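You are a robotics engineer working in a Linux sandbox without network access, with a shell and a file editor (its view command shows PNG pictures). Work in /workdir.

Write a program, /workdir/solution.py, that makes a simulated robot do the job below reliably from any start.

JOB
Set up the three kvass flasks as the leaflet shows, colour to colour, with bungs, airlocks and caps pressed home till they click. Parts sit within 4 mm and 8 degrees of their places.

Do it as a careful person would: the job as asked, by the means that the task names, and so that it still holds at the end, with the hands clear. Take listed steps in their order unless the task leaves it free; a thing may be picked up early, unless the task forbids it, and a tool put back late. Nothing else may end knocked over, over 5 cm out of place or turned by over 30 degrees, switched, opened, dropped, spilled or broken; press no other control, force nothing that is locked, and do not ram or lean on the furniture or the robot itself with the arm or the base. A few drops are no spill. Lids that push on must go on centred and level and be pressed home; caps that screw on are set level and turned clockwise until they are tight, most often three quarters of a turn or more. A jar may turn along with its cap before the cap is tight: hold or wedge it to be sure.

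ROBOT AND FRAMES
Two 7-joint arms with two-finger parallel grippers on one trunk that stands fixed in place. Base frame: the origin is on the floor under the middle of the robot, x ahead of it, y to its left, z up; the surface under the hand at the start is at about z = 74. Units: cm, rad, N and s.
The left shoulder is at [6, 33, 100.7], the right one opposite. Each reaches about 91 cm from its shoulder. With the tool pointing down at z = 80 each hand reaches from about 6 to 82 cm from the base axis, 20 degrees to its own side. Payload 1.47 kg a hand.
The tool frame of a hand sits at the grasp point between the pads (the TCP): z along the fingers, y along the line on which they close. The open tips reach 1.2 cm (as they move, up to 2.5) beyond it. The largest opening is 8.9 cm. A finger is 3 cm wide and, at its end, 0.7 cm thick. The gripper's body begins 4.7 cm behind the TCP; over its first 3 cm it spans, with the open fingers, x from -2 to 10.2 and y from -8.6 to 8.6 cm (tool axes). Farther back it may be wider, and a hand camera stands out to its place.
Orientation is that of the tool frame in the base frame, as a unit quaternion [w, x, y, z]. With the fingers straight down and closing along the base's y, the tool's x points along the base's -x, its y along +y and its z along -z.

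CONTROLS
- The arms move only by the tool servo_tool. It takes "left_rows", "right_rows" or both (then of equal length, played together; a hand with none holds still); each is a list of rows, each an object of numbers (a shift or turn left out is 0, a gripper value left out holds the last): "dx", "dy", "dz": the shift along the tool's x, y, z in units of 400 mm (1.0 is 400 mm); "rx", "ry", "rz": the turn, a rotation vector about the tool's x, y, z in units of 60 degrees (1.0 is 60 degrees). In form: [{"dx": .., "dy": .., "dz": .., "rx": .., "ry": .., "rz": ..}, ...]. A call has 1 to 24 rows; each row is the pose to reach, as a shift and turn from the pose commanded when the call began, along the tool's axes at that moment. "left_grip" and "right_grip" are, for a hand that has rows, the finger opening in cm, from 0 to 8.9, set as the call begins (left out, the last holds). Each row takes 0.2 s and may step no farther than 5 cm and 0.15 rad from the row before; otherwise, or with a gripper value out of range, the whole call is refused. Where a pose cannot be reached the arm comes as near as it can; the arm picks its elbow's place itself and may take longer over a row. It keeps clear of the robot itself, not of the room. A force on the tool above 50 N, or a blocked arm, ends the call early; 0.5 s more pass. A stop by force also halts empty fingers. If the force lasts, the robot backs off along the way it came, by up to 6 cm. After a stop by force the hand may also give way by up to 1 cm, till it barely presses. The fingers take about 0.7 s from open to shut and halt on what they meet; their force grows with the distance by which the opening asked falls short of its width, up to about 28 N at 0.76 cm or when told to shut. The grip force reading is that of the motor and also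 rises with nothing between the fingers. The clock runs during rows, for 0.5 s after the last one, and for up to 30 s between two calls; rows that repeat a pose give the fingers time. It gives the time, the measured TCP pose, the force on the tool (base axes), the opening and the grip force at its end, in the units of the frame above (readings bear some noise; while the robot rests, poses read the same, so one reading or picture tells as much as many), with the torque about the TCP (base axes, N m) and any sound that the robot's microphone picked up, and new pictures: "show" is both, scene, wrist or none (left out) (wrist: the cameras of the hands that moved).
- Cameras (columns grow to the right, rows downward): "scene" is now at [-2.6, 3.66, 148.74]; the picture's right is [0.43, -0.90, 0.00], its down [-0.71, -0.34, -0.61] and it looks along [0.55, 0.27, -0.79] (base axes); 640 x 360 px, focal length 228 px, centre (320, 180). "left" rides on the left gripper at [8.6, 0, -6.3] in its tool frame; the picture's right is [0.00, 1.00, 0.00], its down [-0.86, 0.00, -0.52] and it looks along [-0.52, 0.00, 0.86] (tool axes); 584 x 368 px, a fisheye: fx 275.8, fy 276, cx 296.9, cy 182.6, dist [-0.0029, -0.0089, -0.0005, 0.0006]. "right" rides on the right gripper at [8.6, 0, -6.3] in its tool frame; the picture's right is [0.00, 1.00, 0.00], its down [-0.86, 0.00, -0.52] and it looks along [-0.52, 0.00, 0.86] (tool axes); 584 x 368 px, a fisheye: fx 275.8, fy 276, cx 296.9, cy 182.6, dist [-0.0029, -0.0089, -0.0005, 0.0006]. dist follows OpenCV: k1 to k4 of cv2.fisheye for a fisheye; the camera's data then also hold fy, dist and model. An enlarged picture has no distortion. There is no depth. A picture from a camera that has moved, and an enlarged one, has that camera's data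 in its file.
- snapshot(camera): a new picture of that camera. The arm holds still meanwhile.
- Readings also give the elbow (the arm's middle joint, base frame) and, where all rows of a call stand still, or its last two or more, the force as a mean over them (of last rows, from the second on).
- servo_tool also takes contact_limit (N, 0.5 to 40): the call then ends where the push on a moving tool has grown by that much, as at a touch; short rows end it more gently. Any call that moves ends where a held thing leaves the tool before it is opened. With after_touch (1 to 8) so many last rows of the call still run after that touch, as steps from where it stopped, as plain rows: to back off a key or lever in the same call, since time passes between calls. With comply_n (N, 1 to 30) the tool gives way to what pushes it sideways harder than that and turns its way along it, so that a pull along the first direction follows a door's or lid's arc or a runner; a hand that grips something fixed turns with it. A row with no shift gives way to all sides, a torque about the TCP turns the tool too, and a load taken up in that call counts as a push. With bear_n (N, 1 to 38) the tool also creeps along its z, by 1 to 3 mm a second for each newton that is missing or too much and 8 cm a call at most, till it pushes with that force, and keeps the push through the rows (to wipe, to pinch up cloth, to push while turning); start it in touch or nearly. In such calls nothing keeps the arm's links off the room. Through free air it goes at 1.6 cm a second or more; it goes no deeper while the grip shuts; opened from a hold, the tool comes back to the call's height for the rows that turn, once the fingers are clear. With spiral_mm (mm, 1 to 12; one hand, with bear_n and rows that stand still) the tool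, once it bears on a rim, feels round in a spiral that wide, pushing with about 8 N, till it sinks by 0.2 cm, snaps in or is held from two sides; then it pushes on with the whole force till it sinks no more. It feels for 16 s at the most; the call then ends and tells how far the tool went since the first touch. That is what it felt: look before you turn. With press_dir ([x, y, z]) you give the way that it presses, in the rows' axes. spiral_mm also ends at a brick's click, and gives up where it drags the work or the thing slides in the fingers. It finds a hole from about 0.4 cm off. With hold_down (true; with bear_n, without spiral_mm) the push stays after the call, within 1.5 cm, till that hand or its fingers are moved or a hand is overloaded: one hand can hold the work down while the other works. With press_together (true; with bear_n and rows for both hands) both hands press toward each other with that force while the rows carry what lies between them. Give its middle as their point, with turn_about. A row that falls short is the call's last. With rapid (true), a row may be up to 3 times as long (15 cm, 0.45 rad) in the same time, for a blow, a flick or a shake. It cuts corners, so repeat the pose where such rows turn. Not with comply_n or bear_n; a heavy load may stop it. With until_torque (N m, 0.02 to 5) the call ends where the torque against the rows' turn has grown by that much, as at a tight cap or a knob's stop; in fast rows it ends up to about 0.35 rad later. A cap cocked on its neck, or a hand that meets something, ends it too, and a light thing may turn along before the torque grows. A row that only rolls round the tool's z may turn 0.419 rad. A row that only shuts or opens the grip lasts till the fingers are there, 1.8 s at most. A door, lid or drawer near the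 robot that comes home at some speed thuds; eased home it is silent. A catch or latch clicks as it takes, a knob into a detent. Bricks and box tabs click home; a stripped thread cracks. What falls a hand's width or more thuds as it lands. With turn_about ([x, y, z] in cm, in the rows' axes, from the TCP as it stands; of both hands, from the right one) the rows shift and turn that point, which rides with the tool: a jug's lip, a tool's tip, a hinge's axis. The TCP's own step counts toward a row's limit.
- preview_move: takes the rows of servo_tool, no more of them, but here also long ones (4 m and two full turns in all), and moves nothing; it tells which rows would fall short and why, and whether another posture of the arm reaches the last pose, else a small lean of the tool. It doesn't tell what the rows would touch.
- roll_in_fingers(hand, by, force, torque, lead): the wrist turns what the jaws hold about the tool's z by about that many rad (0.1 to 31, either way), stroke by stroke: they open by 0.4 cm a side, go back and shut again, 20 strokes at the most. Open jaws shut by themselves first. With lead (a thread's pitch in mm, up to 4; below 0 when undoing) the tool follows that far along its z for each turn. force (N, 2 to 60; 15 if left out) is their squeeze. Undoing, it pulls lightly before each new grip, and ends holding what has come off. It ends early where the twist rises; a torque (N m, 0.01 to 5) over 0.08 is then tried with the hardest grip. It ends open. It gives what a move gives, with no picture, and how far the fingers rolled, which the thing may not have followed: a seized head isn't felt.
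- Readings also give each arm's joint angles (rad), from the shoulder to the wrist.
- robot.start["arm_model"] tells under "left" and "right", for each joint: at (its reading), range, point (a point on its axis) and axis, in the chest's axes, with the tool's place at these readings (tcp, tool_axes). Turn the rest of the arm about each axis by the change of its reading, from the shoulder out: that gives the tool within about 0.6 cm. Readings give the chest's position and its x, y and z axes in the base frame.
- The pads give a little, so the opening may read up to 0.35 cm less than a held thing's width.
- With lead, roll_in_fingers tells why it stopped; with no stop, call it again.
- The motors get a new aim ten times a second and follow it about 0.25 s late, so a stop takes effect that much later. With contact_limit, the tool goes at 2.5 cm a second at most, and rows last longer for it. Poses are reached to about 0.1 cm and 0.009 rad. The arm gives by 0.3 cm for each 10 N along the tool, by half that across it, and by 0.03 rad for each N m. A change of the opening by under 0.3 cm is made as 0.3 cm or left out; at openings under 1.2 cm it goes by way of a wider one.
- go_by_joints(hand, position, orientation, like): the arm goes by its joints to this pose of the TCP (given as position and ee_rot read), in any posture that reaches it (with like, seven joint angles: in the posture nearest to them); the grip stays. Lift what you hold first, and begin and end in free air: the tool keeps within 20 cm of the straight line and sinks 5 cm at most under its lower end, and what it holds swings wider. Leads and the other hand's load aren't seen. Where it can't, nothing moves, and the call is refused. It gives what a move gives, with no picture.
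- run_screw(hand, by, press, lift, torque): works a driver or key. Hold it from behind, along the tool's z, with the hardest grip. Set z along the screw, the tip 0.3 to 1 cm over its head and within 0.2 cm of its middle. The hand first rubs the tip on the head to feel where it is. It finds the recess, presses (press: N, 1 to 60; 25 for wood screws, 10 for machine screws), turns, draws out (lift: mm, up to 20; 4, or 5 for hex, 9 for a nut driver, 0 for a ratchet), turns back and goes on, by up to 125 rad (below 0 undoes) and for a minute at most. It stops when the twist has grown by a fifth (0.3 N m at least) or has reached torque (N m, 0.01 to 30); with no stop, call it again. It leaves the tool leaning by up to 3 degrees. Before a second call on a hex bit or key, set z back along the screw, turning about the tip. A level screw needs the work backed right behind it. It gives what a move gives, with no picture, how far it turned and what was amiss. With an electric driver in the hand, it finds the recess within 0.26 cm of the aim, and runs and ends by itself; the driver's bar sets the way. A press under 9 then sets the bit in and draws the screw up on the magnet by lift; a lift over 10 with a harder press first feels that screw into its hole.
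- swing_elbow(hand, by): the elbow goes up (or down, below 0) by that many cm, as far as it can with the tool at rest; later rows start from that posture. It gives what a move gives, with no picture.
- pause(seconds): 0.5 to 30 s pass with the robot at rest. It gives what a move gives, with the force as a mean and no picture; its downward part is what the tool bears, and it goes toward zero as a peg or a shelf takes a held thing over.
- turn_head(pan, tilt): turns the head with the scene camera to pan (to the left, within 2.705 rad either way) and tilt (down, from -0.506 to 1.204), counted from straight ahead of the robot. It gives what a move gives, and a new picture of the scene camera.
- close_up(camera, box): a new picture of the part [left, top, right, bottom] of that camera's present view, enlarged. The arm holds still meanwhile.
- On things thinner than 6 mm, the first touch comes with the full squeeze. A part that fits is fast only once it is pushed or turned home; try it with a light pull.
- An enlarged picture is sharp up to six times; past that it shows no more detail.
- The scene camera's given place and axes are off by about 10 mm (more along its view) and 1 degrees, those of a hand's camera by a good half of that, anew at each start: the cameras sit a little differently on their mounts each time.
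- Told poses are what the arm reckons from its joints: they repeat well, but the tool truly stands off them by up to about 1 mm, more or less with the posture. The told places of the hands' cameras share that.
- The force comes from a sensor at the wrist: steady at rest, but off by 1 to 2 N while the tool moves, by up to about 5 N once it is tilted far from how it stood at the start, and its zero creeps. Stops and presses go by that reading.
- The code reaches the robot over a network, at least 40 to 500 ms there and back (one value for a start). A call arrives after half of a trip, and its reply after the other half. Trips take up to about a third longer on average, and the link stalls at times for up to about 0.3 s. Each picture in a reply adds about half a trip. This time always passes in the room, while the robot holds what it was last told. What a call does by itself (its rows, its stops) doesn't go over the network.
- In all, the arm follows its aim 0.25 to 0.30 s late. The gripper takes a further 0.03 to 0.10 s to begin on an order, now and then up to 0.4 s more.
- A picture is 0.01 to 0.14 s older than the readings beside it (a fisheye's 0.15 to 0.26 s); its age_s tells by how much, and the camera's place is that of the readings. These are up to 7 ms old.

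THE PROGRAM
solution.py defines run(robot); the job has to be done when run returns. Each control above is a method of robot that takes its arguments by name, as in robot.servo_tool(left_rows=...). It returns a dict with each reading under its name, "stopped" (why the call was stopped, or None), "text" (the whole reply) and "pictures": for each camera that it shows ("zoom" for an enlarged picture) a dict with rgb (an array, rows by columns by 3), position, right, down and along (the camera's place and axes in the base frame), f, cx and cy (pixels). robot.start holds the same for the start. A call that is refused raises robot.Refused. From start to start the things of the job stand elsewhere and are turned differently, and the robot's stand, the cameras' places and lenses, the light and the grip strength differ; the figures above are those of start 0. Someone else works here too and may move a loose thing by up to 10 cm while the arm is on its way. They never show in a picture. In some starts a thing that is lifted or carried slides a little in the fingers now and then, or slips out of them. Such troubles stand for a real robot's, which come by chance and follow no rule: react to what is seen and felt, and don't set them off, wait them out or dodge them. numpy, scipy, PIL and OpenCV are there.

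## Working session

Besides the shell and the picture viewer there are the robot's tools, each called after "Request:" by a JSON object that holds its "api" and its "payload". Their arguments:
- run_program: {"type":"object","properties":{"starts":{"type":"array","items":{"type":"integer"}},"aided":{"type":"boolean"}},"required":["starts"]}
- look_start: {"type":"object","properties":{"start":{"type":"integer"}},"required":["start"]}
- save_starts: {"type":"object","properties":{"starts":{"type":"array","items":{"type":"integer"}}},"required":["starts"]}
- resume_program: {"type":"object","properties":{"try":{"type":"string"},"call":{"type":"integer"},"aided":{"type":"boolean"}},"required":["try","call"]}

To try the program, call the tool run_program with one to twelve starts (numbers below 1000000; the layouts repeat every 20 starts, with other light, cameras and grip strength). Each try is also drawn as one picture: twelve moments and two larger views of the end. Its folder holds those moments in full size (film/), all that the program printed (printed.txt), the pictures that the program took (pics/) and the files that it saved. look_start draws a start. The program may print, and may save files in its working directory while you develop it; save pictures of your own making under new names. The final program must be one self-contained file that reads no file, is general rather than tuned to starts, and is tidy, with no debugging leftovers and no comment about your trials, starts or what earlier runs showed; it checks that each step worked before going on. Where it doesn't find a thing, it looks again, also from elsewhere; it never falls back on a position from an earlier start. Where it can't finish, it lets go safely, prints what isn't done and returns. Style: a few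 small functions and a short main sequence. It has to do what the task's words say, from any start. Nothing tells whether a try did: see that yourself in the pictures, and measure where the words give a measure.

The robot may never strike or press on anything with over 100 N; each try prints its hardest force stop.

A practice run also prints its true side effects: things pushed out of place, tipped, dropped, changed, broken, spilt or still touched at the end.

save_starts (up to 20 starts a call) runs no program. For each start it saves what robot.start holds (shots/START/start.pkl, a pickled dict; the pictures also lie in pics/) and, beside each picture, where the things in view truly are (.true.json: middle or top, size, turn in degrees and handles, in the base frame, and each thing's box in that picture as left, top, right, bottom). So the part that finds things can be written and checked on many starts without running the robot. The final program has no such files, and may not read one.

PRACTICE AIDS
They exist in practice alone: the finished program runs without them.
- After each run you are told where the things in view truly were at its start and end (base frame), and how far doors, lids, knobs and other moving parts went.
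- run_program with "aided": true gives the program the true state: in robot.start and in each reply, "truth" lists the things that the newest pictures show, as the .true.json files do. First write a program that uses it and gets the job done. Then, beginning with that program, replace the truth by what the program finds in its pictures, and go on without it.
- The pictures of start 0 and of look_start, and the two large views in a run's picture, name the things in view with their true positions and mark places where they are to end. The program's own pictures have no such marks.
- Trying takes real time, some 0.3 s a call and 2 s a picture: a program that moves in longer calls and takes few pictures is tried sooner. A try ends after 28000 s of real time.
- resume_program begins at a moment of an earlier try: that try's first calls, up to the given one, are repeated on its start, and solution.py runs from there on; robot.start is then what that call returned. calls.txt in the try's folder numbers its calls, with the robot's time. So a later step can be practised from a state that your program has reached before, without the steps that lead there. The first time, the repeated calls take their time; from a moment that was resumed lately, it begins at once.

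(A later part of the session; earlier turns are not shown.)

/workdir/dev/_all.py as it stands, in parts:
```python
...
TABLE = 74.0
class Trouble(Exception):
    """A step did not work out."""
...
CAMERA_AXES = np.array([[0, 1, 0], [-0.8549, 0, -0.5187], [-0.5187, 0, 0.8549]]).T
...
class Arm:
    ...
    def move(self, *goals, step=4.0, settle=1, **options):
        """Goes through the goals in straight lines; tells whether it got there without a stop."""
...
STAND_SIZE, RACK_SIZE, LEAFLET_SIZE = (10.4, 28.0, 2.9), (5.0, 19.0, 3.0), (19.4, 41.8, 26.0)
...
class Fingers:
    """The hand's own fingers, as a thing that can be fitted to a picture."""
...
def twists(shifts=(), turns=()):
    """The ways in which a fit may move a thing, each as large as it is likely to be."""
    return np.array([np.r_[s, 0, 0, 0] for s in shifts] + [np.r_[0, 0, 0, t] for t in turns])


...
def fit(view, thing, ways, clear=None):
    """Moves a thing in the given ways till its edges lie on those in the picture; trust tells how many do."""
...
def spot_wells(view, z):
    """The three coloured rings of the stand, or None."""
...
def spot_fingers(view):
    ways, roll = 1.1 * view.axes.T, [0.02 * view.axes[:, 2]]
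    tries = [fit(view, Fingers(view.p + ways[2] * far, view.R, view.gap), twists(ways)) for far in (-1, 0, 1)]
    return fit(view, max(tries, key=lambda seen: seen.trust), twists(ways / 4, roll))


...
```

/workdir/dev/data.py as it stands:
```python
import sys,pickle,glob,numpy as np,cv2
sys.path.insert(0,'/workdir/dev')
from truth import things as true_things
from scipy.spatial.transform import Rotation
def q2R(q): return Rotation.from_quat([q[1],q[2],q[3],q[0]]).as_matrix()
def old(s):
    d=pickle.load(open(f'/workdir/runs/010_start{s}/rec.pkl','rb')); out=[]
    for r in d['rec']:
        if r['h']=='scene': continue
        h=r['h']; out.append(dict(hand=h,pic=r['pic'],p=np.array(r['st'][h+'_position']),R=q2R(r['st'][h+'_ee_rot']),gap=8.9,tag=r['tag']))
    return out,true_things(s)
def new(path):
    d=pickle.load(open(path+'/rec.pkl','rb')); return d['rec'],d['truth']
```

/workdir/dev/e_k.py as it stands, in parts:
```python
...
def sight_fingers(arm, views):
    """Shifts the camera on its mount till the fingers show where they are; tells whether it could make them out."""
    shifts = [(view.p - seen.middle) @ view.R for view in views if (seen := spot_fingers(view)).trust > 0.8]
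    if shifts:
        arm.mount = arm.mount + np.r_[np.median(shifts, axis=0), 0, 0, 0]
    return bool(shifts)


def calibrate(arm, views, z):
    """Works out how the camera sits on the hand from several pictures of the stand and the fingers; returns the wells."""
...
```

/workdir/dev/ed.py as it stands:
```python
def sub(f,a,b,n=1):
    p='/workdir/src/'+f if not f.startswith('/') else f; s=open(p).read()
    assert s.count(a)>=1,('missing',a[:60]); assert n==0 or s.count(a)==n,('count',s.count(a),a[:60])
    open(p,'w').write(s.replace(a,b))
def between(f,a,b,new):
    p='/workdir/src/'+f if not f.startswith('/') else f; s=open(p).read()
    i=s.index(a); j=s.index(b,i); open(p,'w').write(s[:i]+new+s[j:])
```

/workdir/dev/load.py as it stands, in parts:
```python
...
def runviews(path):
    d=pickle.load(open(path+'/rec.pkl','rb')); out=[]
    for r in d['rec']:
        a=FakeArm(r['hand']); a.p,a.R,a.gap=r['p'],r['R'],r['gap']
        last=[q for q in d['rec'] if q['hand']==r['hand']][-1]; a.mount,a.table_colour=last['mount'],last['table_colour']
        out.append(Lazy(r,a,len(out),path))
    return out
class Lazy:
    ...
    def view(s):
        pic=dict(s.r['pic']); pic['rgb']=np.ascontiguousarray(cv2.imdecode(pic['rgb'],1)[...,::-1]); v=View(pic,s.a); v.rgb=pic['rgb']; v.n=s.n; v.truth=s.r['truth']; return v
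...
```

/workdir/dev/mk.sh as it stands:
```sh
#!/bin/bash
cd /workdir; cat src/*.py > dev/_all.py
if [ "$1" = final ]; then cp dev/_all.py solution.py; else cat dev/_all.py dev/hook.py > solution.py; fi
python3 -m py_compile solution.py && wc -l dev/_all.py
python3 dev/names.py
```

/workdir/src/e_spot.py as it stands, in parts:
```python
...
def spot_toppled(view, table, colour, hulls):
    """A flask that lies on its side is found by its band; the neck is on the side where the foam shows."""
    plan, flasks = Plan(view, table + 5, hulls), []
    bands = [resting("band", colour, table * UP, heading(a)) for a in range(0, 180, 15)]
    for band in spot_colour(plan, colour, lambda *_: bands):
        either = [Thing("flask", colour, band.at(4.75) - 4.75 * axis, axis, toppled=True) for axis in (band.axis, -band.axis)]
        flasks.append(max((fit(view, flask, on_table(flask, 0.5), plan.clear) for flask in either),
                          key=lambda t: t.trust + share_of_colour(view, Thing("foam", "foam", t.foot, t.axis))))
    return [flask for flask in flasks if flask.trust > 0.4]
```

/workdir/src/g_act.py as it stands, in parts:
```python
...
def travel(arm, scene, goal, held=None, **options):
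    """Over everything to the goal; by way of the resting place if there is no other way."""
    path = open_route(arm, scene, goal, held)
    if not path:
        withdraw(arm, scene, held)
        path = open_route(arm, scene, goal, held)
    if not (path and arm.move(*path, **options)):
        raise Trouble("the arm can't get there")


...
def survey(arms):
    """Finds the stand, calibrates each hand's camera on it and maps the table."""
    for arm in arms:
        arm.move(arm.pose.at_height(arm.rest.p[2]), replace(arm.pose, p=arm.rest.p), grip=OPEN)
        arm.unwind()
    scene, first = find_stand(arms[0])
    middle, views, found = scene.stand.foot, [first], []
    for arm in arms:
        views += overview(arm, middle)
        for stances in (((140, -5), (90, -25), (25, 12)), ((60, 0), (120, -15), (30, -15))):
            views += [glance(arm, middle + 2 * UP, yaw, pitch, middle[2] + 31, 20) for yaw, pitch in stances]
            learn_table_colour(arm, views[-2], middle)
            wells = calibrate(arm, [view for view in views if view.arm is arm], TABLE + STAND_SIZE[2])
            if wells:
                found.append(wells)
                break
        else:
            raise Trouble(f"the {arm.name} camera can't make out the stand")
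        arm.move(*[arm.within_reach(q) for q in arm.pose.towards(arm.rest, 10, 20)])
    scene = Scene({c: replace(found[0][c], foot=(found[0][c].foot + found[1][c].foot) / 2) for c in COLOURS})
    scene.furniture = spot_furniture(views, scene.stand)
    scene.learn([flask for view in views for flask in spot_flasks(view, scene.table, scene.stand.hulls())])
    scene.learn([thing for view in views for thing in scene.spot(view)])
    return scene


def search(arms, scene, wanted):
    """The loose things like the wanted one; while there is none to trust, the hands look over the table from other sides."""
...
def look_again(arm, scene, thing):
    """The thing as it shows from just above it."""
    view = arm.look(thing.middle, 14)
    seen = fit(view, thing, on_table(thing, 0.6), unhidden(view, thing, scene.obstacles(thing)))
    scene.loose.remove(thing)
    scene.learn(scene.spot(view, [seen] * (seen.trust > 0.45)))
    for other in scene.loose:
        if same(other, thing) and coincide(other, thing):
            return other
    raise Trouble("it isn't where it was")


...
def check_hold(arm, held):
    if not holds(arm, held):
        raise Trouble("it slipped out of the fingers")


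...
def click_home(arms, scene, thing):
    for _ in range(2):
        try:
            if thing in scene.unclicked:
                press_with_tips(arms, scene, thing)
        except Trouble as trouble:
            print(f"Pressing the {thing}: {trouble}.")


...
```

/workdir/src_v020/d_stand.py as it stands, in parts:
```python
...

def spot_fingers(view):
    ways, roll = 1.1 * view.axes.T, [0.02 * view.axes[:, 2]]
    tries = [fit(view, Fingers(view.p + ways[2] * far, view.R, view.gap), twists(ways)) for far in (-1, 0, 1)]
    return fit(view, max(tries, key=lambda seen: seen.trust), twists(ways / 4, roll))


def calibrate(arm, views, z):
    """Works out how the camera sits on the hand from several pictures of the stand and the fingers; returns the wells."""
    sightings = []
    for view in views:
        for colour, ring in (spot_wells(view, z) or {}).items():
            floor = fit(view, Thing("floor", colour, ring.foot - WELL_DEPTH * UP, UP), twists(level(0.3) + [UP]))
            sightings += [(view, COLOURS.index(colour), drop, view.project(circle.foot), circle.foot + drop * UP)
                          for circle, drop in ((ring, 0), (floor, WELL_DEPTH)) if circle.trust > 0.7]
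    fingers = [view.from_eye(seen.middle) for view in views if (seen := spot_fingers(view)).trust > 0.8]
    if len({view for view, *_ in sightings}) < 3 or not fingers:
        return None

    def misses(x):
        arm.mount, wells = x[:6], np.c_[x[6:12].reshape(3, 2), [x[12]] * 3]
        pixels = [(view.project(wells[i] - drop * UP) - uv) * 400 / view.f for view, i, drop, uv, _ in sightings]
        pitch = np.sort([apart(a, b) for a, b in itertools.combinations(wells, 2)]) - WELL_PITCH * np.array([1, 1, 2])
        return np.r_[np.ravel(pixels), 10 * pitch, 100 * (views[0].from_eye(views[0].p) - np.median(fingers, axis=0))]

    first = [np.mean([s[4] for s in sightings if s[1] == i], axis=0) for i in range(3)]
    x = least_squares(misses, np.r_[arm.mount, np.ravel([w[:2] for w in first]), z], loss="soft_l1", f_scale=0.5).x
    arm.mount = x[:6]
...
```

```bash
cd /workdir/dev && python3 e_k.py && ./mk.sh && cat > k4.py <<'EOF'
from load import *
import multiprocessing as mp, os
cv2.setNumThreads(1)
def one(path):
    L=runviews(path); out=[]; rng=np.random.default_rng(len(path))
    for hand in('left','right'):
        ls=[l for l in L[:20] if l.r['hand']==hand and (l.r['where'][-2] in('find_stand','survey') or l.r['where'][-2]=='overview' and 'survey' in l.r['where'][0] or l.r['where'][-2] in('overview','<listcomp>') and l.n<15)]
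        if not ls: continue
        vs=[l.view() for l in ls]; a=vs[0].arm; ref=a.mount.copy()
        for v in vs: v.arm=a
        st=[t for l in L for t in l.r['truth'] if t['name']=='flask stand']
        res=[]
        for k in range(2):
            a.mount=np.zeros(6) if k==0 else ref+np.r_[CAMERA_AXES@(rng.choice([-1,1],3)*[1.1,1.1,2.3]),rng.choice([-1,1],3)*0.017]
            tc=a.table_colour; a.table_colour=np.log([125.,130,134])
            s=sight_fingers(a,vs[:1]); w=spot_wells(vs[0],76.9)
            if hand=='left' and k==0: first=(s,bool(w))
            if w is None or hand=='right':
                pass
            a.table_colour=tc
            if hand=='right': a.mount=np.zeros(6) if k==0 else ref+np.r_[CAMERA_AXES@(rng.choice([-1,1],3)*[1.1,1.1,2.3]),rng.choice([-1,1],3)*0.017]
            W=calibrate(a,vs,76.9)
            n=sum(spot_wells(v,76.9) is not None for v in vs)
            res.append(f"first {int(s)}{int(bool(w))} n{n}/{len(vs)} "+('NONE' if not W else f"d{(a.mount-ref)*[1,1,1,100,100,100]} z{W['red'].foot[2]:.2f}"))
        out.append(f"{os.path.basename(path)} {hand[0]} "+' | '.join(res))
    return out
if __name__=='__main__':
    P=[p for p in sorted(glob.glob('/workdir/runs/02[07]_*')+glob.glob('/workdir/runs/01[56]_*')) if os.path.exists(p+'/rec.pkl')]
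    with mp.Pool(os.cpu_count()) as pool:
        for o in pool.imap(one,P): print('\n'.join(o))
EOF
nproc; time python3 k4.py
```

```text
1510 dev/_all.py
unused: []
2
015_start10 l first 11 n5/7 d[-0.01 -0.   -0.    0.02  0.   -0.  ] z76.92 | first 01 n5/7 d[-0.01  0.03 -0.    0.04 -0.04 -0.07] z76.91
015_start10 r first 11 n4/6 d[ 0.    0.    0.   -0.   -0.    0.02] z76.90 | first 01 n4/6 d[ 0.02 -0.04 -0.   -0.05  0.1   0.05] z76.91
015_start11 l first 11 n5/7 d[ 0.   -0.    0.   -0.01  0.01  0.  ] z76.95 | first 11 n5/7 d[ 0.01  0.03 -0.01 -0.   -0.06 -0.01] z76.95
015_start11 r first 11 n4/6 d[ 0.   -0.    0.   -0.01  0.   -0.01] z76.83 | first 01 n4/6 d[ 0.01 -0.07 -0.01 -0.04  0.16  0.05] z76.83
015_start5 l first 11 n5/7 d[-0.    0.   -0.    0.01 -0.   -0.  ] z76.94 | first 11 n5/7 d[ 0.01 -0.07 -0.01  0.03  0.17 -0.  ] z76.93
015_start5 r first 11 n4/6 d[-0.    0.   -0.    0.01 -0.    0.01] z76.89 | first 11 n1/6 NONE
015_start8 l first 11 n5/7 d[-0.   -0.   -0.    0.01  0.01  0.  ] z76.90 | first 11 n5/7 d[-0.02 -0.09  0.01  0.05  0.18  0.08] z76.89
015_start8 r first 11 n4/6 d[ 0.   -0.13 -0.01  0.12  0.75 -1.57] z76.98 | first 11 n4/6 d[ 0.   -0.14 -0.02  0.13  0.77 -1.57] z76.98
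016_start12 l first 11 n5/7 d[ 0.01 -0.    0.   -0.02  0.01 -0.  ] z76.95 | first 11 n5/7 d[ 0.01  0.04 -0.01  0.01 -0.08 -0.01] z76.96
016_start12 r first 11 n4/6 d[-0.  0. -0.  0. -0. -0.] z76.95 | first 01 n4/6 d[ 0.01 -0.06  0.   -0.03  0.13  0.03] z76.95
016_start13 l first 11 n5/7 d[ 0.  0. -0. -0.  0.  0.] z76.87 | first 11 n5/7 d[ 0.    0.04 -0.01  0.02 -0.07 -0.01] z76.88
016_start13 r first 11 n4/6 d[ 0.   -0.    0.   -0.01 -0.   -0.02] z76.94 | first 00 n4/6 d[ 0.01 -0.03  0.   -0.    0.07  0.05] z76.93
016_start14 l first 11 n5/7 d[ 0.    0.    0.   -0.01 -0.    0.  ] z76.92 | first 11 n5/7 d[-0.    0.06 -0.    0.02 -0.13 -0.03] z76.92
016_start14 r first 11 n4/6 d[ 0.  0.  0. -0. -0.  0.] z76.95 | first 00 n4/6 d[ 0.   -0.06  0.   -0.01  0.13  0.04] z76.96
016_start15 l first 11 n5/7 d[ 0.  0.  0. -0. -0.  0.] z76.94 | first 11 n5/7 d[-0.01  0.04 -0.01  0.04 -0.08 -0.02] z76.94
016_start15 r first 11 n4/6 d[ 0.   -0.    0.   -0.01  0.   -0.01] z76.80 | first 01 n4/6 d[ 0.   -0.01  0.01 -0.02  0.04  0.  ] z76.80
016_start16 l first 11 n5/7 d[-0.    0.   -0.    0.02  0.   -0.01] z76.85 | first 11 n5/7 d[ 0.01  0.06 -0.02  0.01 -0.13 -0.02] z76.86
016_start16 r first 11 n4/6 d[-0.    0.    0.    0.01 -0.01  0.03] z76.94 | first 01 n4/6 d[-0.   -0.06  0.01 -0.02  0.14  0.03] z76.96
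016_start17 l first 11 n5/7 d[-0.01 -0.   -0.    0.02  0.01  0.  ] z76.92 | first 11 n5/7 d[-0.    0.04 -0.01  0.03 -0.08 -0.02] z76.93
016_start17 r first 11 n4/6 d[-0.    0.   -0.    0.01 -0.01  0.02] z76.97 | first 01 n4/6 d[ 0.   -0.04  0.01 -0.04  0.09  0.03] z76.97
016_start18 l first 11 n5/7 d[ 0.    0.    0.   -0.   -0.    0.02] z76.98 | first 11 n5/7 d[ 0.01  0.02 -0.01 -0.01 -0.02  0.02] z76.99
016_start18 r first 11 n4/6 d[-0.    0.   -0.    0.   -0.01  0.  ] z76.91 | first 01 n4/6 d[-0.   -0.01  0.    0.01  0.01  0.03] z76.91
016_start19 l first 11 n5/7 d[-0.01 -0.    0.    0.02  0.01  0.02] z76.99 | first 01 n5/7 d[-0.    0.01  0.    0.01 -0.03  0.01] z77.00
016_start19 r first 11 n4/6 d[-0.    0.    0.    0.01 -0.01  0.01] z76.90 | first 01 n4/6 d[ 0.   -0.04  0.01 -0.02  0.08  0.04] z76.90
016_start4 l first 11 n5/7 d[-0.   -0.   -0.    0.01  0.    0.  ] z76.86 | first 11 n5/7 d[ 0.   -0.09 -0.01  0.01  0.2   0.05] z76.86
016_start4 r first 11 n4/6 d[-0.   -0.   -0.    0.01  0.   -0.  ] z76.80 | first 11 n4/6 d[-0.01 -0.01 -0.    0.02  0.03  0.  ] z76.80
016_start6 l first 11 n5/7 d[-0.   -0.   -0.    0.    0.01  0.01] z76.92 | first 01 n5/7 d[ 0.   -0.05 -0.01  0.01  0.11  0.03] z76.91
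016_start6 r first 11 n4/6 d[ 0. -0.  0. -0.  0.  0.] z76.86 | first 11 n1/6 NONE
016_start7 l first 11 n5/7 d[ 0.  0. -0. -0. -0.  0.] z76.97 | first 11 n5/7 d[-0.   -0.06 -0.    0.01  0.13  0.03] z76.98
016_start7 r first 11 n4/6 d[-0.    0.   -0.    0.01 -0.    0.  ] z76.96 | first 11 n0/6 NONE
016_start9 l first 11 n5/7 d[ 0.   -0.   -0.    0.    0.   -0.01] z76.97 | first 11 n5/7 d[-0.   -0.05 -0.   -0.01  0.09  0.07] z76.97
016_start9 r first 11 n4/6 d[-0.  0. -0.  0. -0.  0.] z76.92 | first 11 n4/6 d[ 0.   -0.05 -0.01  0.01  0.1   0.03] z76.92
020_start12 l first 11 n5/7 d[-0.    0.   -0.    0.01 -0.   -0.  ] z76.88 | first 11 n5/7 d[ 0.    0.05 -0.02  0.01 -0.09 -0.03] z76.90
020_start12 r first 11 n4/6 d[ 0.    0.    0.    0.   -0.    0.01] z76.98 | first 01 n4/6 d[ 0.01 -0.05  0.01 -0.03  0.11  0.03] z76.99
020_start13 l first 11 n5/7 d[ 0.   -0.   -0.   -0.    0.   -0.01] z76.91 | first 11 n5/7 d[ 0.    0.04 -0.01  0.01 -0.07 -0.01] z76.92
020_start13 r first 11 n4/6 d[ 0.   -0.    0.   -0.01  0.01 -0.01] z77.00 | first 01 n4/6 d[ 0.   -0.04  0.   -0.02  0.09  0.  ] z77.01
020_start15 l first 11 n5/7 d[ 0. -0.  0. -0.  0.  0.] z76.93 | first 11 n5/7 d[-0.01  0.05 -0.01  0.04 -0.09 -0.02] z76.93
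020_start15 r first 11 n4/6 d[ 0.   -0.    0.   -0.    0.   -0.01] z76.92 | first 01 n4/6 d[-0.   -0.02  0.   -0.    0.05  0.03] z76.92
020_start16 l first 11 n5/7 d[-0.01  0.   -0.    0.02 -0.   -0.  ] z77.00 | first 11 n5/7 d[ 0.01  0.06 -0.02  0.01 -0.12 -0.03] z77.00
020_start16 r first 11 n4/6 d[ 0.    0.    0.    0.   -0.01  0.02] z76.89 | first 00 n4/6 d[-0.   -0.06  0.01 -0.01  0.15  0.04] z76.90
020_start17 l first 11 n5/7 d[-0.01 -0.   -0.    0.03  0.01  0.01] z76.94 | first 11 n5/7 d[-0.    0.04 -0.01  0.04 -0.07 -0.02] z76.95
020_start17 r first 11 n4/6 d[ 0.    0.   -0.    0.01 -0.01  0.03] z76.91 | first 01 n4/6 d[ 0.   -0.04  0.01 -0.02  0.1   0.03] z76.92
020_start18 l first 11 n5/7 d[ 0.    0.    0.   -0.01 -0.01  0.01] z77.06 | first 01 n5/7 d[ 0.24  0.17 -0.15 -0.41 -0.4  -0.17] z77.13
020_start18 r first 11 n4/6 d[-0.    0.   -0.    0.02 -0.01 -0.  ] z76.81 | first 01 n4/6 d[-0.01  0.01 -0.01  0.1  -0.05  0.25] z76.96
020_start9 l first 11 n5/7 d[-0.   -0.   -0.    0.03  0.01 -0.05] z76.92 | first 11 n5/7 d[-0.   -0.05 -0.01  0.04  0.1  -0.  ] z76.92
020_start9 r first 11 n4/6 d[-0.   -0.   -0.   -0.    0.01 -0.01] z76.88 | first 11 n4/6 d[-1.18  1.26  0.66  2.38 -3.21  0.1 ] z76.66
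027_start23 l first 11 n5/7 d[-0.   -0.   -0.    0.01  0.    0.  ] z76.95 | first 11 n5/7 d[ 0.    0.04 -0.01  0.02 -0.07 -0.02] z76.96
027_start23 r first 11 n4/6 d[ 0.44 -0.25 -0.44  0.42  0.12  0.29] z77.01 | first 11 n4/6 d[ 0.44 -0.3  -0.43  0.39  0.25  0.31] z77.01
027_start24 l first 11 n5/7 d[-0.    0.   -0.01  0.01 -0.    0.01] z76.87 | first 11 n5/7 d[ 0.01  0.06 -0.02  0.02 -0.11 -0.01] z76.88
027_start24 r first 11 n4/6 d[ 0.  0.  0.  0. -0.  0.] z76.98 | first 00 n4/6 d[-0.01 -0.03  0.01  0.01  0.08  0.06] z76.98
027_start26 l first 11 n8/10 d[-0.    0.01  0.   -0.01 -0.04  0.07] z76.94 | first 11 n8/10 d[-0.    0.07 -0.01  0.02 -0.16  0.04] z76.94
027_start26 r first 11 n4/6 d[-0.   -0.   -0.    0.01  0.   -0.  ] z76.85 | first 00 n4/6 d[-0.01 -0.06  0.02 -0.01  0.14  0.01] z76.86
027_start28 l first 11 n5/7 d[-0.   -0.   -0.    0.    0.01  0.  ] z76.91 | first 11 n5/7 d[-0.   -0.01 -0.01  0.03  0.03  0.01] z76.92
027_start28 r first 11 n4/6 d[ 0.01  0.   -0.01 -0.01 -0.    0.01] z76.92 | first 01 n4/6 d[-0.01 -0.06 -0.    0.03  0.13  0.06] z76.92
027_start29 l first 11 n5/7 d[-0.    0.    0.    0.   -0.01  0.02] z76.90 | first 11 n5/7 d[ 0.    0.04 -0.01  0.03 -0.09  0.  ] z76.91
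027_start29 r first 11 n4/6 d[-0.  0.  0.  0. -0.  0.] z76.94 | first 01 n4/6 d[-0.02 -0.06  0.02  0.04  0.14  0.08] z76.94
027_start30 l first 11 n5/7 d[ 0.    0.   -0.   -0.01 -0.   -0.06] z76.89 | first 11 n5/7 d[ 0.    0.07 -0.01 -0.   -0.13 -0.11] z76.89
027_start30 r first 11 n4/6 d[ 0.  0.  0. -0.  0.  0.] z76.87 | first 01 n4/6 d[ 0.02 -0.06 -0.   -0.04  0.14  0.06] z76.88
027_start31 l first 11 n5/7 d[-0.   -0.   -0.    0.01  0.01 -0.01] z76.82 | first 01 n5/7 d[-0.01  0.09 -0.01  0.07 -0.19 -0.04] z76.82
027_start31 r first 11 n4/6 d[ 0.   -0.    0.   -0.02  0.02 -0.03] z76.86 | first 01 n4/6 d[-0.01 -0.08  0.01 -0.01  0.19  0.  ] z76.87
027_start33 l first 11 n5/7 d[-0.    0.    0.    0.   -0.01  0.02] z76.89 | first 11 n5/7 d[ 0.    0.03 -0.01  0.   -0.06  0.03] z76.90
027_start33 r first 11 n4/6 d[ 0.   -0.    0.   -0.    0.   -0.01] z76.97 | first 01 n4/6 d[-0.   -0.06  0.01  0.    0.15  0.05] z76.98
027_start35 l first 11 n5/7 d[-0.   -0.   -0.    0.01  0.01  0.  ] z76.91 | first 11 n5/7 d[-0.01  0.01 -0.01  0.06 -0.01 -0.03] z76.92
027_start35 r first 11 n4/6 d[-0.   -0.   -0.    0.01  0.   -0.  ] z76.81 | first 01 n4/6 d[ 0.01 -0.06 -0.01 -0.03  0.15  0.04] z76.81
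027_start36 l first 11 n5/7 d[-0.   -0.    0.01  0.    0.   -0.01] z76.98 | first 11 n5/7 d[ 0.    0.05 -0.01  0.01 -0.09 -0.01] z76.98
027_start36 r first 11 n4/6 d[-0.    0.   -0.    0.01 -0.01  0.  ] z76.81 | first 01 n4/6 d[ 0.01 -0.05  0.01 -0.04  0.11  0.04] z76.82
027_start37 l first 11 n6/8 d[-1.11 -0.01  2.11  0.03 -0.44 -0.68] z76.93 | first 01 n6/8 d[-1.11  0.05  2.1   0.03 -0.56 -0.69] z76.93
027_start39 l first 11 n5/7 d[-0.  0. -0.  0. -0.  0.] z77.01 | first 11 n5/7 d[ 0.01  0.04 -0.01  0.01 -0.09 -0.02] z77.02
027_start39 r first 11 n4/6 d[ 0. -0.  0. -0.  0. -0.] z76.88 | first 01 n4/6 d[ 0.01 -0.03  0.   -0.05  0.08  0.02] z76.89
real	3m21.730s
user	6m22.604s
sys	0m7.985s
```

```bash
cd /workdir/dev && cat > k5.py <<'EOF'
from load import *
for run in('015_start5','016_start6','016_start7','020_start9'):
    path='/workdir/runs/'+run
    L=runviews(path); ls=[l for l in L[:14] if l.r['hand']=='right' and l.r['where'][-2] in('survey','overview','<listcomp>')]
    vs=[l.view() for l in ls]; a=vs[0].arm; ref=a.mount.copy()
    for v in vs: v.arm=a
    import itertools
    for sg in itertools.product((-1,1),repeat=3):
        a.mount=ref+np.r_[CAMERA_AXES@(np.array(sg)*[1.1,1.1,2.3]),0.017,-0.017,0.017]
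        o=[]
        for v in vs:
            f=spot_fingers(v); e=np.linalg.norm(a.mount[:3]+(v.p-f.middle)@v.R-ref[:3])
            o.append(f"{f.trust:.2f}/{e:.1f}")
        print(run,sg,*o)
EOF
python3 k5.py
```

```text
015_start5 (-1, -1, -1) 0.47/5.0 0.41/4.8 1.00/0.3 0.56/4.1 0.53/6.3 0.00/1.9
015_start5 (-1, -1, 1) 0.52/0.9 0.42/2.1 0.47/2.4 0.00/5.8 0.00/5.8 0.00/5.8
015_start5 (-1, 1, -1) 0.40/1.7 0.49/2.5 0.51/2.2 0.49/3.1 0.45/5.4 0.38/4.2
015_start5 (-1, 1, 1) 0.63/3.1 0.71/3.8 0.56/2.3 0.50/2.0 0.30/1.8 0.42/1.3
015_start5 (1, -1, -1) 0.53/1.0 0.64/0.7 0.59/0.7 0.39/5.5 0.51/5.3 0.33/4.4
015_start5 (1, -1, 1) 0.98/0.3 0.55/1.1 0.97/0.3 0.00/5.8 0.00/5.8 0.00/5.8
015_start5 (1, 1, -1) 0.97/0.3 0.91/0.3 0.98/0.3 0.58/1.8 0.36/3.1 0.62/2.0
015_start5 (1, 1, 1) 0.95/0.3 0.74/4.2 0.94/0.3 0.52/1.8 0.32/3.1 0.00/5.8
016_start6 (-1, -1, -1) 0.92/0.3 0.70/0.3 0.68/1.1 0.86/3.7 0.20/7.0 0.44/6.2
016_start6 (-1, -1, 1) 0.67/0.3 0.65/0.3 0.63/0.6 0.00/5.8 0.00/5.8 0.00/5.8
016_start6 (-1, 1, -1) 0.88/0.3 0.54/1.1 0.99/0.3 0.56/2.6 0.59/2.5 0.44/4.3
016_start6 (-1, 1, 1) 0.91/0.3 0.69/0.2 0.59/1.8 0.56/2.2 0.59/3.5 0.55/1.8
016_start6 (1, -1, -1) 0.72/0.8 0.71/1.3 1.00/0.3 0.62/3.0 0.42/4.5 0.41/5.3
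016_start6 (1, -1, 1) 0.65/1.8 0.75/2.3 1.00/0.3 0.00/5.8 0.00/5.8 0.00/5.8
016_start6 (1, 1, -1) 0.89/0.3 0.97/0.3 0.99/0.3 0.64/1.8 0.63/2.5 0.64/3.9
016_start6 (1, 1, 1) 0.88/0.3 0.97/0.3 1.00/0.3 0.57/1.7 0.59/2.6 0.51/3.7
016_start7 (-1, -1, -1) 0.41/2.5 0.55/1.5 0.55/2.3 0.63/3.4 0.58/3.1 0.72/5.6
016_start7 (-1, -1, 1) 0.58/0.5 0.48/0.5 0.44/3.0 0.00/5.8 0.00/5.8 0.00/5.8
016_start7 (-1, 1, -1) 0.43/3.5 0.57/2.5 0.50/2.7 0.73/1.6 0.54/2.8 0.62/0.9
016_start7 (-1, 1, 1) 0.51/2.4 0.70/3.2 0.60/2.4 0.59/1.8 0.57/2.8 0.59/1.5
016_start7 (1, -1, -1) 0.44/3.0 0.90/0.3 0.61/0.7 0.73/0.7 0.83/0.3 0.51/1.5
016_start7 (1, -1, 1) 0.51/2.9 0.90/0.3 0.93/0.3 0.72/0.7 0.00/5.8 0.00/5.8
016_start7 (1, 1, -1) 0.92/0.3 0.90/0.3 0.94/0.3 0.98/0.3 1.00/0.3 0.63/3.0
016_start7 (1, 1, 1) 0.94/0.3 0.66/3.2 0.93/0.3 0.53/1.6 0.60/2.3 0.33/2.4
020_start9 (-1, -1, -1) 0.45/2.5 0.39/2.6 1.00/0.3 0.66/2.8 0.38/4.5 0.00/1.9
020_start9 (-1, -1, 1) 0.43/2.6 0.48/2.1 1.00/0.3 0.00/5.8 0.00/5.8 0.00/5.8
020_start9 (-1, 1, -1) 0.54/2.2 0.59/2.3 0.99/0.3 0.66/2.4 0.00/0.6 0.67/2.3
020_start9 (-1, 1, 1) 0.49/3.4 0.60/2.4 0.99/0.3 0.47/1.8 0.74/0.6 0.54/1.3
020_start9 (1, -1, -1) 0.77/0.5 0.95/0.3 1.00/0.3 0.71/1.2 0.35/3.3 0.55/6.3
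020_start9 (1, -1, 1) 0.79/0.5 0.95/0.3 0.99/0.3 0.00/5.8 0.00/5.8 0.00/5.8
020_start9 (1, 1, -1) 0.97/0.3 0.95/0.3 0.99/0.3 0.54/1.8 0.50/1.7 0.45/4.4
020_start9 (1, 1, 1) 0.96/0.3 0.95/0.3 0.99/0.3 0.53/1.8 0.52/1.7 0.55/3.2
```

```bash
cd /workdir/dev && cat > e_k.py <<'EOF'
from ed import *
between('d_stand.py','def spot_fingers','    grasp_point =','''def spot_fingers(view):
    """The fingers as they show; they are looked for farther and farther from where they should."""
    axes, best = view.axes.T, Fingers(view.p, view.R, view.gap)
    for offset in sorted(itertools.product((-0.8, 0, 0.8), (-0.8, 0, 0.8), range(-3, 4)), key=np.linalg.norm):
        rough = fit(view, Fingers(view.p + offset @ axes, view.R, view.gap), twists(0.8 * axes))
        best = max(best, fit(view, rough, twists(axes / 4, [0.02 * axes[2]])), key=lambda seen: seen.trust)
        if best.trust > 0.88:
            break
    return best


def sight_fingers(arm, views):
    """Shifts the camera on its mount till the fingers show where they are; tells whether it could make them out."""
    mounts = []
    for view in views:
        seen = spot_fingers(view)
        if seen.trust > 0.8:
            mounts.append(arm.mount + np.r_[(view.p - seen.middle) @ view.R, 0, 0, 0])
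            arm.mount = np.median(mounts, axis=0)
    return bool(mounts)


def calibrate(arm, views, z):
    """Works out how the camera sits on the hand from several pictures of the stand and the fingers; returns the wells."""
    sureness, sightings = 100 if sight_fingers(arm, views[:3]) else 1, []
''')
sub('g_act.py','''            wells = calibrate(arm, [view for view in views if view.arm is arm], TABLE + STAND_SIZE[2])
''','''            for _ in range(2):
                wells = calibrate(arm, [view for view in views if view.arm is arm], TABLE + STAND_SIZE[2])
''')
sub('/workdir/dev/k4.py',"            W=calibrate(a,vs,76.9)\n","            t0=time.time(); W=calibrate(a,vs,76.9); W=calibrate(a,vs,76.9); dt=time.time()-t0\n")
sub('/workdir/dev/k4.py',"n{n}/{len(vs)} ","n{n}/{len(vs)} {dt:.0f}s ")
sub('/workdir/dev/k4.py',"import multiprocessing as mp, os","import multiprocessing as mp, os, time")
sub('/workdir/dev/k4.py',"glob.glob('/workdir/runs/02[07]_*')+glob.glob('/workdir/runs/01[56]_*')","glob.glob('/workdir/runs/020_start[19][8]*')+glob.glob('/workdir/runs/020_start9')+glob.glob('/workdir/runs/027_start3[0-7]')+glob.glob('/workdir/runs/01[56]_start[5-8]')")
EOF
python3 e_k.py; ./mk.sh; time python3 k4.py
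```

```text
1519 dev/_all.py
unused: []
015_start5 l first 11 n5/7 2s d[ 0.   -0.01 -0.    0.01  0.03 -0.  ] z76.94 | first 11 n5/7 2s d[ 0.   -0.02 -0.    0.    0.03  0.  ] z76.94
015_start5 r first 11 n4/6 2s d[ 0.   -0.02  0.   -0.    0.04  0.01] z76.89 | first 11 n4/6 3s d[ 0.   -0.02  0.    0.    0.04  0.02] z76.89
015_start8 l first 11 n5/7 3s d[-0.01 -0.04  0.    0.02  0.09  0.03] z76.90 | first 11 n5/7 3s d[-0.01 -0.04  0.01  0.01  0.1   0.04] z76.89
015_start8 r first 11 n4/6 3s d[ 0.   -0.12 -0.01  0.11  0.72 -1.59] z76.98 | first 11 n4/6 4s d[-0.   -0.12 -0.    0.11  0.72 -1.58] z76.97
016_start6 l first 11 n5/7 2s d[ 0.   -0.   -0.   -0.    0.01  0.  ] z76.92 | first 11 n5/7 3s d[ 0.   -0.01 -0.    0.    0.03 -0.  ] z76.91
016_start6 r first 11 n4/6 2s d[ 0.01 -0.04 -0.01 -0.01  0.1   0.01] z76.86 | first 11 n4/6 6s d[ 0.01 -0.05 -0.01 -0.01  0.11  0.  ] z76.86
016_start7 l first 11 n5/7 2s d[-0.   -0.   -0.    0.01  0.    0.  ] z76.98 | first 11 n5/7 2s d[-0.   -0.   -0.    0.01  0.01  0.01] z76.98
016_start7 r first 11 n4/6 2s d[-0.   -0.01  0.01  0.    0.01  0.02] z76.96 | first 11 n4/6 3s d[-0.   -0.01  0.01 -0.    0.03  0.  ] z76.96
020_start18 l first 11 n5/7 3s d[-0.01 -0.02  0.    0.02  0.04  0.04] z77.05 | first 11 n5/7 5s d[-0.   -0.02  0.    0.    0.04  0.03] z77.05
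020_start18 r first 11 n4/6 2s d[-0.    0.05  0.    0.   -0.1  -0.06] z76.81 | first 11 n4/6 5s d[-0.    0.05  0.    0.   -0.11 -0.04] z76.81
020_start9 l first 11 n5/7 3s d[-0.   -0.   -0.    0.04  0.02 -0.07] z76.92 | first 11 n5/7 3s d[-0.   -0.   -0.    0.03  0.01 -0.05] z76.92
020_start9 r first 11 n4/6 2s d[-0.    0.    0.    0.01 -0.    0.  ] z76.87 | first 11 n4/6 4s d[-0.   -0.    0.   -0.    0.01 -0.02] z76.88
027_start30 l first 11 n5/7 3s d[-0.    0.02 -0.    0.01 -0.03 -0.03] z76.89 | first 11 n5/7 3s d[-0.    0.02  0.   -0.   -0.03 -0.08] z76.88
027_start30 r first 11 n4/6 2s d[ 0.   -0.    0.   -0.01  0.01  0.01] z76.87 | first 11 n4/6 3s d[ 0.   -0.01 -0.    0.    0.03 -0.02] z76.87
027_start31 l first 11 n5/7 3s d[-0.01  0.04  0.    0.04 -0.08 -0.02] z76.82 | first 11 n5/7 3s d[-0.01  0.04  0.    0.04 -0.09 -0.02] z76.82
027_start31 r first 11 n4/6 2s d[ 0.   -0.03 -0.   -0.01  0.07 -0.02] z76.87 | first 11 n4/6 3s d[ 0.   -0.03 -0.   -0.01  0.09 -0.01] z76.86
027_start33 l first 11 n5/7 3s d[-0.01 -0.01  0.01  0.01  0.03  0.04] z76.89 | first 11 n5/7 5s d[-0.01 -0.01  0.01  0.    0.03  0.05] z76.89
027_start33 r first 11 n4/6 2s d[-0.   -0.01 -0.    0.01  0.02 -0.  ] z76.97 | first 11 n4/6 3s d[-0.   -0.01 -0.    0.02  0.03  0.01] z76.97
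027_start35 l first 11 n5/7 2s d[ 0.   -0.03 -0.01  0.01  0.06  0.02] z76.91 | first 11 n5/7 3s d[ 0.   -0.03 -0.01  0.    0.06  0.02] z76.91
027_start35 r first 11 n4/6 2s d[-0.   -0.01 -0.    0.01  0.01  0.  ] z76.81 | first 11 n4/6 5s d[-0.   -0.01 -0.    0.01  0.03  0.  ] z76.81
027_start36 l first 11 n5/7 2s d[-0.   -0.    0.01  0.    0.    0.  ] z76.98 | first 11 n5/7 3s d[-0.   -0.    0.01  0.   -0.   -0.  ] z76.98
027_start36 r first 11 n4/6 6s d[ 0.   -0.    0.01 -0.01  0.01 -0.01] z76.81 | first 01 n4/6 8s d[ 0.   -0.01  0.01 -0.    0.01  0.01] z76.81
027_start37 l first 11 n6/8 3s d[-1.11  0.01  2.11  0.01 -0.47 -0.65] z76.93 | first 11 n6/8 3s d[-1.11  0.01  2.11  0.   -0.49 -0.65] z76.93
real	1m52.294s
user	3m22.825s
sys	0m3.551s
```

```bash
cd /workdir && awk '$1>100 && $1<175' runs/027_start33/log.txt | cut -c1-260 | head -60; cat dev/sum.py
```

```text
 124.1    v13 look_again: blue airlock [70.31 -1.92 75.83] tilt 90.0 tr 0.72 ERR [-0.19 -0.02  0.03] truetilt 90 moved [-0.13 -0.12  0.  ]
 129.2    r {'contact_limit': 6} [72.36 -2.12 77.57] F [-0.5, -0.4, -0.1] gap 4.85 elbz 114.42 ["stopped in row 8 (right hand): touch; the commanded pose now lies on the row's line, as far along as the tool got"]
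 130.4 pick TROUBLE the fingers met something
 151.8 choose == blue airlock left grasp [72.15 -2.09 77.13] y175 p-30 put [45.06  1.51 77.13] y90 p-30 price 10.7 DETOUR
 161.4    v14 look_again: blue airlock [70.42 -1.86 75.83] tilt 90.0 tr 0.75 ERR [-0.08  0.04  0.03] truetilt 90 moved [0.11 0.06 0.  ]
 166.7    l {'contact_limit': 6} [72.25 -2.08 77.31] F [-1.0, -0.6, 2.4] gap 4.85 elbz 113.58 []
 167.9    v15 pick: blue airlock [70.41 -1.88 75.83] tilt 90.0 tr 0.76 ERR [-0.09  0.02  0.03] truetilt 90 moved [-0.01 -0.02  0.  ]
 171.3    l {'left_grip': 0.0} [72.2  -2.16 77.2 ] F [-1.6, -1.3, 2.8] gap 3.52 elbz 113.5 []
 172.5 pick 
import sys,re,glob
# sum.py RUNPREFIX : anomalies only
for d in sorted(glob.glob('/workdir/runs/'+sys.argv[1]+'*')):
    L=open(d+'/log.txt').read().split('\n'); out=[]; cur=''; shown=None
    for l in L:
        t=l[:6]; b=l[7:].strip(); bad=False
        if b.startswith('choose =='):
            cur=t+' '+re.sub(r'\s+',' ',b[10:]); bad='DETOUR' in b
            if bad: b=''
        m=re.search(r'ERR \[(.*?)\]',b); tr=re.search(r' tr ([\d.]+)',b)
        if l.startswith('       ') and m and not l[:6].strip():
            e=[float(x) for x in m.group(1).split()]; bad=max(map(abs,e))>.6
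        elif m:
            e=[float(x) for x in m.group(1).split()]; bad|=max(map(abs,e))>.3
        if tr and float(tr.group(1))<.4 and l[:6].strip(): bad=True
        m=re.search(r'slid \[(.*?)\] (\d+)deg',b)
        if m: bad|=max(abs(float(x)) for x in m.group(1).split())>.25 or int(m.group(2))>2
        if b.startswith('survey'): bad=' 15 things' not in b or b.count('array')!=2
        if b.startswith('calibrate'): bad=float(re.search(r'rms ([\d.]+)',b).group(1))>.6 or 'None' in b
        bad|=any(re.search(k,b) for k in('TROUBLE','REFUSED','Error','spiral','press_home False','preview open_route','leant','choose None [a-z]','thud','left the tool','blocked','above 50'))
        bad|='stopped' in b and 'touch' not in b
        if b.startswith(('put_in_place TROUBLE',)) and out and 'TROUBLE' in out[-1]: bad=False
        if bad:
            if cur!=shown and cur: out.append('  # '+cur); shown=cur
            if b: out.append(t+' '+re.sub(r'\s+',' ',re.sub(r'elbz [\d.]+','',b))[:int(sys.argv[2]) if len(sys.argv)>2 else 170])
    print('=====',d.split('/')[-1],L[-2][:6] if len(L)>1 else ''); print('\n'.join(out[:int(sys.argv[3]) if len(sys.argv)>3 else 30]))
```

```bash
cd /workdir/dev && cat > e_k.py <<'EOF'
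from ed import *
sub('g_act.py','''    if not (path and arm.move(*path, **options)):
        raise Trouble("the arm can't get there")
''','''    arrived = path and arm.move(*path, **options)
    if held:
        check_hold(arm, held)
    if not arrived:
        raise Trouble("the arm can't get there")
''')
sub('g_act.py','[seen] * (seen.trust > 0.45)','[seen] * (seen.trust > (0.3 if thing.toppled else 0.45))')
sub('e_spot.py','if flask.trust > 0.4]','if flask.trust > 0.3]')
sub('/workdir/dev/sum.py',"bad=float(re.search(r'rms ([\\d.]+)',b).group(1))>.6 or 'None' in b","bad='NONE' in b or float(re.search(r'rms ([\\d.]+)',b).group(1))>.6")
EOF
grep -n "flask.trust > 0.4" ../src/*.py; python3 e_k.py; ./mk.sh; cp -r ../src ../src_v028
```

```text
../src/e_spot.py:113:    return [flask for flask in flasks if flask.trust > 0.4]
1522 dev/_all.py
unused: []
```

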